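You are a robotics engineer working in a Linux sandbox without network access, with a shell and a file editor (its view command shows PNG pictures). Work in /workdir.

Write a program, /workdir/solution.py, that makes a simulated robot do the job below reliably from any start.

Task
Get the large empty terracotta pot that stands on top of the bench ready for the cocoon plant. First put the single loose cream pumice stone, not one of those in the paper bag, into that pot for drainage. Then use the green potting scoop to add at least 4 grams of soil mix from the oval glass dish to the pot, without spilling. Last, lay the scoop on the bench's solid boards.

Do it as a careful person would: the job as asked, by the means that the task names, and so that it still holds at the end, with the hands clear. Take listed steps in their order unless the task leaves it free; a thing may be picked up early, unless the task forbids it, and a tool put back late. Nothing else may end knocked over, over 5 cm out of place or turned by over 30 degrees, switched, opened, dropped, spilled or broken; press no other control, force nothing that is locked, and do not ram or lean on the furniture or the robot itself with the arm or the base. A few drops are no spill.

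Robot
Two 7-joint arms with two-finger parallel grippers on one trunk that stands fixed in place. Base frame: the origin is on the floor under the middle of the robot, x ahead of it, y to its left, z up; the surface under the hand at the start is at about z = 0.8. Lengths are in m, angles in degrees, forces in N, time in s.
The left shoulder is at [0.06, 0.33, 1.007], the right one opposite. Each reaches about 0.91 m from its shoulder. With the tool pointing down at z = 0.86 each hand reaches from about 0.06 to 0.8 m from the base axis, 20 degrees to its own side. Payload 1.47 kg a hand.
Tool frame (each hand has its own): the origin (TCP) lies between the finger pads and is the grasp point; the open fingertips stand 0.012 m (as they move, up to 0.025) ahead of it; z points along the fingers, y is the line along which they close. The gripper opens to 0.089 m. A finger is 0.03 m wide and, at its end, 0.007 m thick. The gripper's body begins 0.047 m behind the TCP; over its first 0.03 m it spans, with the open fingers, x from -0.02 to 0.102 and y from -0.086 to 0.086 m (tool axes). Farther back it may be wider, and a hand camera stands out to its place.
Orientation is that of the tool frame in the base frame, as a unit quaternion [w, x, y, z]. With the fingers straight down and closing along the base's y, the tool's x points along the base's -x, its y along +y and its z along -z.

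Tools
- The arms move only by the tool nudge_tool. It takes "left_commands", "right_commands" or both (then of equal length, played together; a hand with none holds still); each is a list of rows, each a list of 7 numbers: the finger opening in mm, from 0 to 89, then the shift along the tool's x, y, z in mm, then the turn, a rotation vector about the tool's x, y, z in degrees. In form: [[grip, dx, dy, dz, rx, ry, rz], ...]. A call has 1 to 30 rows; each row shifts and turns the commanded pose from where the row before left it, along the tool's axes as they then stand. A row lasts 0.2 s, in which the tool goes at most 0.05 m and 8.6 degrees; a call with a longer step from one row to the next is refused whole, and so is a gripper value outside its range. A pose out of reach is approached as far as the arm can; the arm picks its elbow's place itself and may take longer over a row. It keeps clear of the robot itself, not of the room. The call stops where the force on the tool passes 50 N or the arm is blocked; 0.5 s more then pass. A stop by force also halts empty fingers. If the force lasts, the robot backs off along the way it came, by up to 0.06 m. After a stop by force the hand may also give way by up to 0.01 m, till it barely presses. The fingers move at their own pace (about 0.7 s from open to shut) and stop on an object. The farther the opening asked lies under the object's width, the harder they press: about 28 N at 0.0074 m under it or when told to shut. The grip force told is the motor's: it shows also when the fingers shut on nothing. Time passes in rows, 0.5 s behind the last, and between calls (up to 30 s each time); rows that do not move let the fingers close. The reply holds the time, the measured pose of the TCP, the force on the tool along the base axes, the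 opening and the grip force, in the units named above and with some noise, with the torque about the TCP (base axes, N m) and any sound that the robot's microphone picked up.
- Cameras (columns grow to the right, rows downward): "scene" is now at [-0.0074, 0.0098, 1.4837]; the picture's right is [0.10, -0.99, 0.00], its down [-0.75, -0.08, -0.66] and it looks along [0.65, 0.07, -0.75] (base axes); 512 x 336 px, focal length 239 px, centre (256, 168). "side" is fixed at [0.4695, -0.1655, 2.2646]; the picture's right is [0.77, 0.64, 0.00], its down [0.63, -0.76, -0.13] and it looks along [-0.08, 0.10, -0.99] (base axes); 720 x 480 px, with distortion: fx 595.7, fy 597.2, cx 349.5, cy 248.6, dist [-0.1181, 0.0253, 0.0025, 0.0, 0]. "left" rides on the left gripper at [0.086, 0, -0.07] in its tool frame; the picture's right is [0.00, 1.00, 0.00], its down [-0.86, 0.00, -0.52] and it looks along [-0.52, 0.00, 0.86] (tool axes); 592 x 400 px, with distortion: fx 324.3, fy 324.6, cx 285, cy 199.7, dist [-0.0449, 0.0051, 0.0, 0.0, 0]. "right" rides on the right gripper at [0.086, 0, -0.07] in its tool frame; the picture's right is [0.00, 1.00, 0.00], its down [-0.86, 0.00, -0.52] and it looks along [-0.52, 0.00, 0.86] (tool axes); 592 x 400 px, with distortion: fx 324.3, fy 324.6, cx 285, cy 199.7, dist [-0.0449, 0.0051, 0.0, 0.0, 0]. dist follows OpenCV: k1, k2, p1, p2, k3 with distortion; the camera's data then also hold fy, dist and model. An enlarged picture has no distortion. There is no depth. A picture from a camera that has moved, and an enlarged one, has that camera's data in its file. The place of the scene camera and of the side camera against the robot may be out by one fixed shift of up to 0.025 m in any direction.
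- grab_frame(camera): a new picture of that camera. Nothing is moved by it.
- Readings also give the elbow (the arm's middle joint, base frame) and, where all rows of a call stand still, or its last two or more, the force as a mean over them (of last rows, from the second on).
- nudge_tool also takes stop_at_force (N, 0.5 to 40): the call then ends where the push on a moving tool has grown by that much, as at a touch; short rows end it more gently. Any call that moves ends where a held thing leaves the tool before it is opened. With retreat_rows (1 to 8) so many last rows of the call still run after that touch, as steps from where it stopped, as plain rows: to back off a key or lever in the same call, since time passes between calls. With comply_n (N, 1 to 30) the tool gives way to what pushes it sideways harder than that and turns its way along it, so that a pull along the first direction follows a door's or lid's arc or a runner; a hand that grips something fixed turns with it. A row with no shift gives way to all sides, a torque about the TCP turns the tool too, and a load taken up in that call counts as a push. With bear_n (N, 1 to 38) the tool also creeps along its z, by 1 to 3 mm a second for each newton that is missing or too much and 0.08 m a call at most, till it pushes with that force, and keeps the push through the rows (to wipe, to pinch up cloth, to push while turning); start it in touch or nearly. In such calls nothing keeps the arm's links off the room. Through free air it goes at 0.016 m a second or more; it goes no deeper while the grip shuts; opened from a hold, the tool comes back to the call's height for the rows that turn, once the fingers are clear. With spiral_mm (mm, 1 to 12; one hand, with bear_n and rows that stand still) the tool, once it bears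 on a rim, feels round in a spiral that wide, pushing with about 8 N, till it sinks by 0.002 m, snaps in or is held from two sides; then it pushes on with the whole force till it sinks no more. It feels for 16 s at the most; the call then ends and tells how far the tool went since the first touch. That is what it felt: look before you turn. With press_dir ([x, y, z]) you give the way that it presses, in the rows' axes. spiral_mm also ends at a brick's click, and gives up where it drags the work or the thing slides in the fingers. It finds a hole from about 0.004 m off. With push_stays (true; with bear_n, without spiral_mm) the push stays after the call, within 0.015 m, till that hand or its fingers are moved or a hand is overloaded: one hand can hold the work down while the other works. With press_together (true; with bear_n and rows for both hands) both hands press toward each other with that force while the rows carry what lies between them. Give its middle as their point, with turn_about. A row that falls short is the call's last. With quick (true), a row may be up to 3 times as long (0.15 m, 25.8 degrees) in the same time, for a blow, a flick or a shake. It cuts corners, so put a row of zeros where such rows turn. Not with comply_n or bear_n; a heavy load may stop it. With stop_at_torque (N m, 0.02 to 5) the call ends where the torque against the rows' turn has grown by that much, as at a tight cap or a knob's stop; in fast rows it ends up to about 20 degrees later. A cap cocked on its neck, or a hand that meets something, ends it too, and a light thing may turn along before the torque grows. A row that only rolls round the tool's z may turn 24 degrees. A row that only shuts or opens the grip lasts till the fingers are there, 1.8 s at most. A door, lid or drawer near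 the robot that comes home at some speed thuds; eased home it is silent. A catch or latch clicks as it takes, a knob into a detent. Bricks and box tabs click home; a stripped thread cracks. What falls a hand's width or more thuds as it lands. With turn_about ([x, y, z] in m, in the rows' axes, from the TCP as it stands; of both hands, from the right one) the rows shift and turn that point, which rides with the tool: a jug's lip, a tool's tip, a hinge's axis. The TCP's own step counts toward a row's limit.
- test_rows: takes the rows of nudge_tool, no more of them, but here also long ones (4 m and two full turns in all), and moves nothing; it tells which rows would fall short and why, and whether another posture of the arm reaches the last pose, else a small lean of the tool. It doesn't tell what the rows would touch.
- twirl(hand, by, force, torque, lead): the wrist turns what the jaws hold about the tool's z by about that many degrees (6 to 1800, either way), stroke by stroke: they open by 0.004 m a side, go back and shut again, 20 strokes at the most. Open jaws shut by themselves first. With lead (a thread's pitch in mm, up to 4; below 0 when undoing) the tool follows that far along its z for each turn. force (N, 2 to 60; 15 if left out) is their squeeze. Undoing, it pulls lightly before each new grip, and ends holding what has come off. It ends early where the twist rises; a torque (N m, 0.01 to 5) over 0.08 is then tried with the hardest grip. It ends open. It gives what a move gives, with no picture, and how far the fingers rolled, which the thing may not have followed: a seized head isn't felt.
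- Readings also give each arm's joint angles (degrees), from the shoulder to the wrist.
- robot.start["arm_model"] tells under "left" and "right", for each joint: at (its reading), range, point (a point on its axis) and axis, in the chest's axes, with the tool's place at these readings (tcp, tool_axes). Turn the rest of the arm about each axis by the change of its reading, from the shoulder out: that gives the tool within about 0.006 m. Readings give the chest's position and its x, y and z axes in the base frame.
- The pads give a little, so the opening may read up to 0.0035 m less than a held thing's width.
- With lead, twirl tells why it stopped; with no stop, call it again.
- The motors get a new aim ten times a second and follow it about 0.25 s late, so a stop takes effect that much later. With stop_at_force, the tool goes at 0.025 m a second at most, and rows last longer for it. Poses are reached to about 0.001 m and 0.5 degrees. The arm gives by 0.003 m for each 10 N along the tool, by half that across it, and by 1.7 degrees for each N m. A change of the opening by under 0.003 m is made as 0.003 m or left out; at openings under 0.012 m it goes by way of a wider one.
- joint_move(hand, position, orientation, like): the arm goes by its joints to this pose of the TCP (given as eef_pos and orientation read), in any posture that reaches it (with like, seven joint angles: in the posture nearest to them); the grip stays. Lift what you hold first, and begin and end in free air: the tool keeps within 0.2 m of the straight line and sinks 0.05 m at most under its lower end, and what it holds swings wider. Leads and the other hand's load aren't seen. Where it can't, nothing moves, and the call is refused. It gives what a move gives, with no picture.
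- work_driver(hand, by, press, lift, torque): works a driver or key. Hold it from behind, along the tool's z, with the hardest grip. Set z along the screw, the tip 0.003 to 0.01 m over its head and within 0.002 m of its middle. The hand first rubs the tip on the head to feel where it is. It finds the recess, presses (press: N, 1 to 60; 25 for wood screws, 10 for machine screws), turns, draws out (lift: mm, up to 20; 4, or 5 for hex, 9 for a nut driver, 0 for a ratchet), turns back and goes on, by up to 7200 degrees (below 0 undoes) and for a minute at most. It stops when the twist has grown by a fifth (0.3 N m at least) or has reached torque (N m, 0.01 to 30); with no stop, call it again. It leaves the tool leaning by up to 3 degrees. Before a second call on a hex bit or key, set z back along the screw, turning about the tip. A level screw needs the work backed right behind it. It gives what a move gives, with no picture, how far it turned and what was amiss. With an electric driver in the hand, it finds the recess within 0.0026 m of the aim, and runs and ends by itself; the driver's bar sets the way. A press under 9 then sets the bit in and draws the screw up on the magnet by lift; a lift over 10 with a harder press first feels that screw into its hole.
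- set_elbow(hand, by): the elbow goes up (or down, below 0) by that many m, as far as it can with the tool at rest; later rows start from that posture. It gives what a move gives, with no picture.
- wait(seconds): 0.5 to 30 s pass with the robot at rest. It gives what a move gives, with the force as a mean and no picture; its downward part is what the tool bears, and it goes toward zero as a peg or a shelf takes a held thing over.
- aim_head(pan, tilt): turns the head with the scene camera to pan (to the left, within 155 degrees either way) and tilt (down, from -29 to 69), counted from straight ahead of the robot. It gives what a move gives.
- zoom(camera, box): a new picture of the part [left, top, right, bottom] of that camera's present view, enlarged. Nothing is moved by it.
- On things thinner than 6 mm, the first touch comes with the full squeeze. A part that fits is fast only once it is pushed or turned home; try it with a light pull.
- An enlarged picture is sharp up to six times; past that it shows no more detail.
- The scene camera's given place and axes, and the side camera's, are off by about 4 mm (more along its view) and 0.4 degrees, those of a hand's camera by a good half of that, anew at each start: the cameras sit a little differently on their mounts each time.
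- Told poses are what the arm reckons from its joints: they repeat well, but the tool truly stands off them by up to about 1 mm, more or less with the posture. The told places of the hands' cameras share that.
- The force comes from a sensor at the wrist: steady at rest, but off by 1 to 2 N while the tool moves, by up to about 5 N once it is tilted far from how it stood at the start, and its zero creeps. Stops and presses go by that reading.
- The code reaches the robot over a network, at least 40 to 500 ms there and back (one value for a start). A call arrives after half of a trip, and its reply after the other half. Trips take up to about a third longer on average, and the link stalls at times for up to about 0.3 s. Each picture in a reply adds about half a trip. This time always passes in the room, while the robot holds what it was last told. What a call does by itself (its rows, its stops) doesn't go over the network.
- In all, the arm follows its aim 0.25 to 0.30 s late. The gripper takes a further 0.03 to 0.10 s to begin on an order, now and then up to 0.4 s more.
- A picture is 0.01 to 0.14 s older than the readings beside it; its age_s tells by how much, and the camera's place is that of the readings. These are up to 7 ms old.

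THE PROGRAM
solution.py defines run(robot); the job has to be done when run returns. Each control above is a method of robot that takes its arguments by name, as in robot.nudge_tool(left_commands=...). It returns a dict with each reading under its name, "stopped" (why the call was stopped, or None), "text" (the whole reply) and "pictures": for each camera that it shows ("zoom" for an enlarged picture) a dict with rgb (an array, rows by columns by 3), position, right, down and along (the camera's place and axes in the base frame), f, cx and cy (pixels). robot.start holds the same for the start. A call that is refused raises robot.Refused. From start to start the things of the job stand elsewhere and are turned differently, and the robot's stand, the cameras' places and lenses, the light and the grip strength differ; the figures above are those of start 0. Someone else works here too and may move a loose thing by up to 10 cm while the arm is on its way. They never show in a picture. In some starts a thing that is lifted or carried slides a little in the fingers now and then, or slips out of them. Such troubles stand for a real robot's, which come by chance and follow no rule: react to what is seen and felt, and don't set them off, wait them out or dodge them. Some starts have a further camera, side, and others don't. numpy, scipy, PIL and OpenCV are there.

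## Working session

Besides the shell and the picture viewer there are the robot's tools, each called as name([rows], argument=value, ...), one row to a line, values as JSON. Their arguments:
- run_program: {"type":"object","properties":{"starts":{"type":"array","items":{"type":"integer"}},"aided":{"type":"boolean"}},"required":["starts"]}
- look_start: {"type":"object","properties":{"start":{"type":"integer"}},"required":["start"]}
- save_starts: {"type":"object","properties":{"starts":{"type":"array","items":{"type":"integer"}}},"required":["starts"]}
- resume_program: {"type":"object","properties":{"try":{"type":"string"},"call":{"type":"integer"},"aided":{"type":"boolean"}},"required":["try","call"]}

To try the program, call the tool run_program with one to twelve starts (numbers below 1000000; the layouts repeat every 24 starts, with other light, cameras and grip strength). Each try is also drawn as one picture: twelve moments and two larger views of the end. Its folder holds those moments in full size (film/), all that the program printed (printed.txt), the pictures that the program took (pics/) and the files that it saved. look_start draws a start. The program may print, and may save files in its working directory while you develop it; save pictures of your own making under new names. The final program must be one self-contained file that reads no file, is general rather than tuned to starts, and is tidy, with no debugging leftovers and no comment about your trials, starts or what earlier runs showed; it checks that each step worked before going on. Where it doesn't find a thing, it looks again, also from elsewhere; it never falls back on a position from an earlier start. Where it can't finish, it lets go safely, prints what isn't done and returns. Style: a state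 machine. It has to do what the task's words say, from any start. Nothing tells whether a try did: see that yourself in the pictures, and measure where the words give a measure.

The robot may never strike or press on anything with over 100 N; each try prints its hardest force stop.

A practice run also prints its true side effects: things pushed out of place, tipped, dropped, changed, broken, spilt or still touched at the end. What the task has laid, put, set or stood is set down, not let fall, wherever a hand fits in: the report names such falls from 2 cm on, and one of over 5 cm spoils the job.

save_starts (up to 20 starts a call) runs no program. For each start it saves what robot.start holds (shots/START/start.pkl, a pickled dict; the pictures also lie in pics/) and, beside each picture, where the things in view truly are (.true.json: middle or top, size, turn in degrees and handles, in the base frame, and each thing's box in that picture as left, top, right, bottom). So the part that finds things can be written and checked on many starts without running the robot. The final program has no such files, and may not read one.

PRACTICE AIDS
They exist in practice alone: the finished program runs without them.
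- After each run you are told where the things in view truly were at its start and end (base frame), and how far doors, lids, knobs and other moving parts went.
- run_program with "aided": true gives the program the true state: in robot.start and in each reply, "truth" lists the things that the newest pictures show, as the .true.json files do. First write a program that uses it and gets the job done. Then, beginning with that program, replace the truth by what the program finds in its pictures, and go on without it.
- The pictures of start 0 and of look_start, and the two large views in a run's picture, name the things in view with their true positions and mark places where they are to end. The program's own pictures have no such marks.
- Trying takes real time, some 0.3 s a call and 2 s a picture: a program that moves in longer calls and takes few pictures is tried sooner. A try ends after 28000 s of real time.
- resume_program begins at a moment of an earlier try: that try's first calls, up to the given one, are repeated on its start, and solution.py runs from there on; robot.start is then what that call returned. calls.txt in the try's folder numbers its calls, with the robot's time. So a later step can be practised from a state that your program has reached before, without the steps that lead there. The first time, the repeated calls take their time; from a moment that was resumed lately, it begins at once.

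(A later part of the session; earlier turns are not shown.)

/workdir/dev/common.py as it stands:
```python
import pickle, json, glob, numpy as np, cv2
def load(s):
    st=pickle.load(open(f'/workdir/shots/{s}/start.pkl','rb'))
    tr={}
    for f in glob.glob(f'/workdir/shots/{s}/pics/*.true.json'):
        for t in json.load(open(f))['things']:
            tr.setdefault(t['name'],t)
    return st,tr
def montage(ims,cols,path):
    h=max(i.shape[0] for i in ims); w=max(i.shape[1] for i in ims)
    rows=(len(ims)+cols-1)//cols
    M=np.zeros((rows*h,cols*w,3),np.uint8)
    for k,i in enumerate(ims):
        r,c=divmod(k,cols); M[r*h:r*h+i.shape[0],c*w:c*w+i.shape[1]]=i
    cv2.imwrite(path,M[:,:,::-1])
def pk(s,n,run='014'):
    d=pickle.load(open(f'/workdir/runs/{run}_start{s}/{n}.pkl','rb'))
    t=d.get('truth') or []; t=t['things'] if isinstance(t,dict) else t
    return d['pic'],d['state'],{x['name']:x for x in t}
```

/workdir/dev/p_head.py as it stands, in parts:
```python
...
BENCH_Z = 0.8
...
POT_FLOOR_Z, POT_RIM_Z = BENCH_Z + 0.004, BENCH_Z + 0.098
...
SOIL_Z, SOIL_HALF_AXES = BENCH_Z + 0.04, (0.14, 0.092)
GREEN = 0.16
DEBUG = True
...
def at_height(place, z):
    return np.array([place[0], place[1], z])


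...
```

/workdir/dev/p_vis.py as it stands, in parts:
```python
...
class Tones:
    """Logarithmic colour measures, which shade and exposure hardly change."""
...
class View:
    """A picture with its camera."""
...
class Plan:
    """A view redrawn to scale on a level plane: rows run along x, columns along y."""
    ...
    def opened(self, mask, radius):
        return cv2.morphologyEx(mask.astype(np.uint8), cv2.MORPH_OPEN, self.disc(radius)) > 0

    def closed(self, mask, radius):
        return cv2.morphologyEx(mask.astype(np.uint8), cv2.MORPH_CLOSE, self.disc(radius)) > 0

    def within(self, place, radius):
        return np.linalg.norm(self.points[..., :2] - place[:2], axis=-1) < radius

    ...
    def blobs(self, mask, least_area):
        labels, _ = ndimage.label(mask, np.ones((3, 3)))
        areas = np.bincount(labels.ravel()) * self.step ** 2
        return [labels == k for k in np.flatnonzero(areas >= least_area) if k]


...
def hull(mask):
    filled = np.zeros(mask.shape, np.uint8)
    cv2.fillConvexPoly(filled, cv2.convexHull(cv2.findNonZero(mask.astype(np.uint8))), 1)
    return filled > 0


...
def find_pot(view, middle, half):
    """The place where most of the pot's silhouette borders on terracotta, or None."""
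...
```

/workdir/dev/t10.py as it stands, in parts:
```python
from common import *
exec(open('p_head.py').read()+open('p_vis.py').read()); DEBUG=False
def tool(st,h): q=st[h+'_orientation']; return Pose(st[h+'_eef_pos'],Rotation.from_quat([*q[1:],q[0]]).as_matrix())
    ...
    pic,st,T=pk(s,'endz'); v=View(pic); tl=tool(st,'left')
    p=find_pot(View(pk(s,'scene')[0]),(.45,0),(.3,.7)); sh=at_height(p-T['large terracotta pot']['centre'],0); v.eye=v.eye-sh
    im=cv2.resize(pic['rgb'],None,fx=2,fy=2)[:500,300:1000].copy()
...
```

View /workdir/dev/a.png

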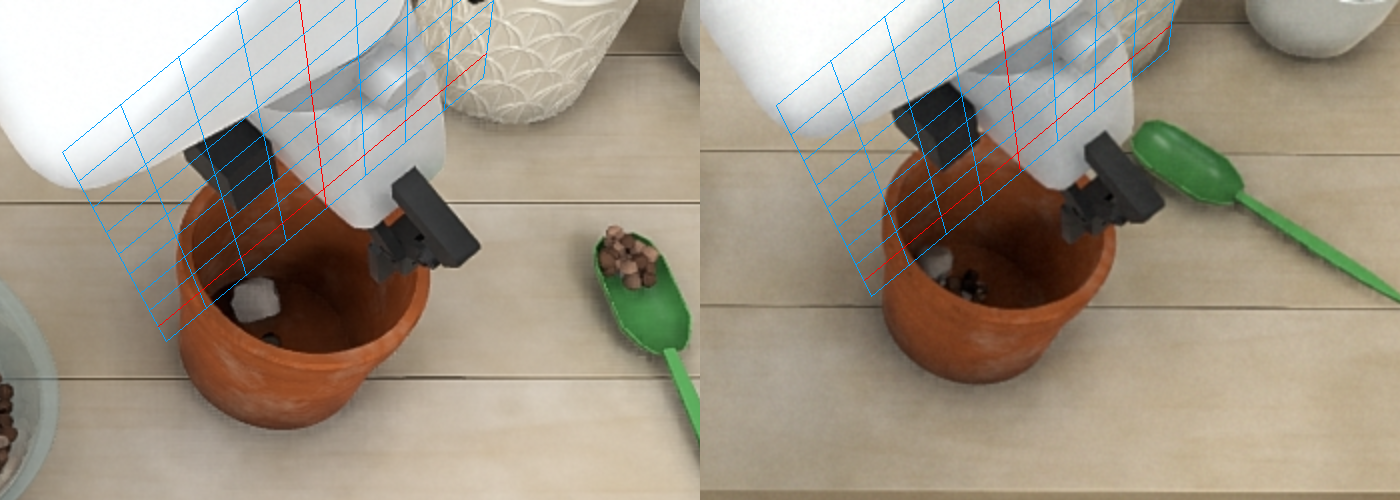

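```bash
cd /workdir/dev; cat >> p_vis.py <<'EOF'


def pot_contents(view, pot):
    """The areas of the pot's floor that the stone and the soil cover."""
    plan = Plan(view, at_height(pot, POT_FLOOR_Z + 0.008), 0.05, 0.0005)
    tones = Tones(plan.rgb, 2.0)
    floor = plan.within(pot, 0.043)
    return plan, tones, floor


class Bench:
    """Where the solid boards lie bare, and how tall the things on them may be."""

    def __init__(self, view):
        self.plan = plan = Plan(view, at_height(WORK_MIDDLE, BENCH_Z), (0.35, 0.8), 0.003)
        without_seams = cv2.medianBlur(cv2.morphologyEx(plan.rgb, cv2.MORPH_CLOSE, np.ones((3, 1))), 5)
        tones = Tones(without_seams, 0.8)
        middle = plan.within(WORK_MIDDLE, 0.5) & (np.abs(plan.points[..., 0] - WORK_MIDDLE[0]) < 0.15)
        light, red, yellow = (t - np.median(t[middle]) for t in (tones.light, tones.red, tones.yellow))
        edge = sum(np.hypot(*np.gradient(t)) for t in (light, 2 * yellow))
        plain = (edge < 0.03) & (light > -0.6) & (np.abs(red) < 0.1) & (np.abs(yellow) < 0.18) & plan.seen
        boards = sum(plan.blobs(plan.opened(plan.closed(plain, 0.003), 0.021), 0.03), np.zeros(plain.shape)) > 0
        self.bare = plan.closed(boards, 0.006)
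        self.edge=edge
        top = hull(self.bare) if self.bare.any() else self.bare
        behind = plan.points[..., 0] > WORK_MIDDLE[0]
        self.things = ~self.bare & (top | behind)
        bulk = ndimage.distance_transform_edt(self.things) * plan.step
        self.heights = np.minimum(3 * ndimage.maximum_filter(bulk, 15), TALLEST) * self.things
EOF
sed -i 's/^GREEN = 0.16/GREEN = 0.16\nWORK_MIDDLE = np.array([0.45, 0.0, BENCH_Z])\nTALLEST = 0.12/' p_head.py
cat > t11.py <<'EOF'
from common import *
exec(open('p_head.py').read()+open('p_vis.py').read()); DEBUG=False
ims=[]
for s in range(96,108):
    B=Bench(View(pk(s,'scene')[0])); im=B.plan.rgb.copy(); im[...,0]=np.where(B.bare,im[...,0],im[...,0]*.5); im[...,1]=np.where(B.bare,im[...,1],im[...,1]*.5+B.heights*1000)
    ims.append(np.clip(im,0,255).astype(np.uint8)[::-1,::-1])
montage(ims,3,'a.png')
ims=[]
for s in (96,97,99,101,103,104,105,107):
  for n in ('pot1','pot2'):
    pic,st,T=pk(s,n); v=View(pic); p=find_pot(v,T['large terracotta pot']['centre'],.1); plan,t,fl=pot_contents(v,p)
    sh=lambda a,k,o=0: np.repeat(np.clip(o+a*k,0,255).astype(np.uint8)[...,None],3,2)
    ims+=[np.clip(plan.rgb*2.2,0,255).astype(np.uint8),sh(t.red*(.6+.4*fl),300)]
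montage(ims,8,'b.png')
EOF
python t11.py
```

```text
(no output)
```

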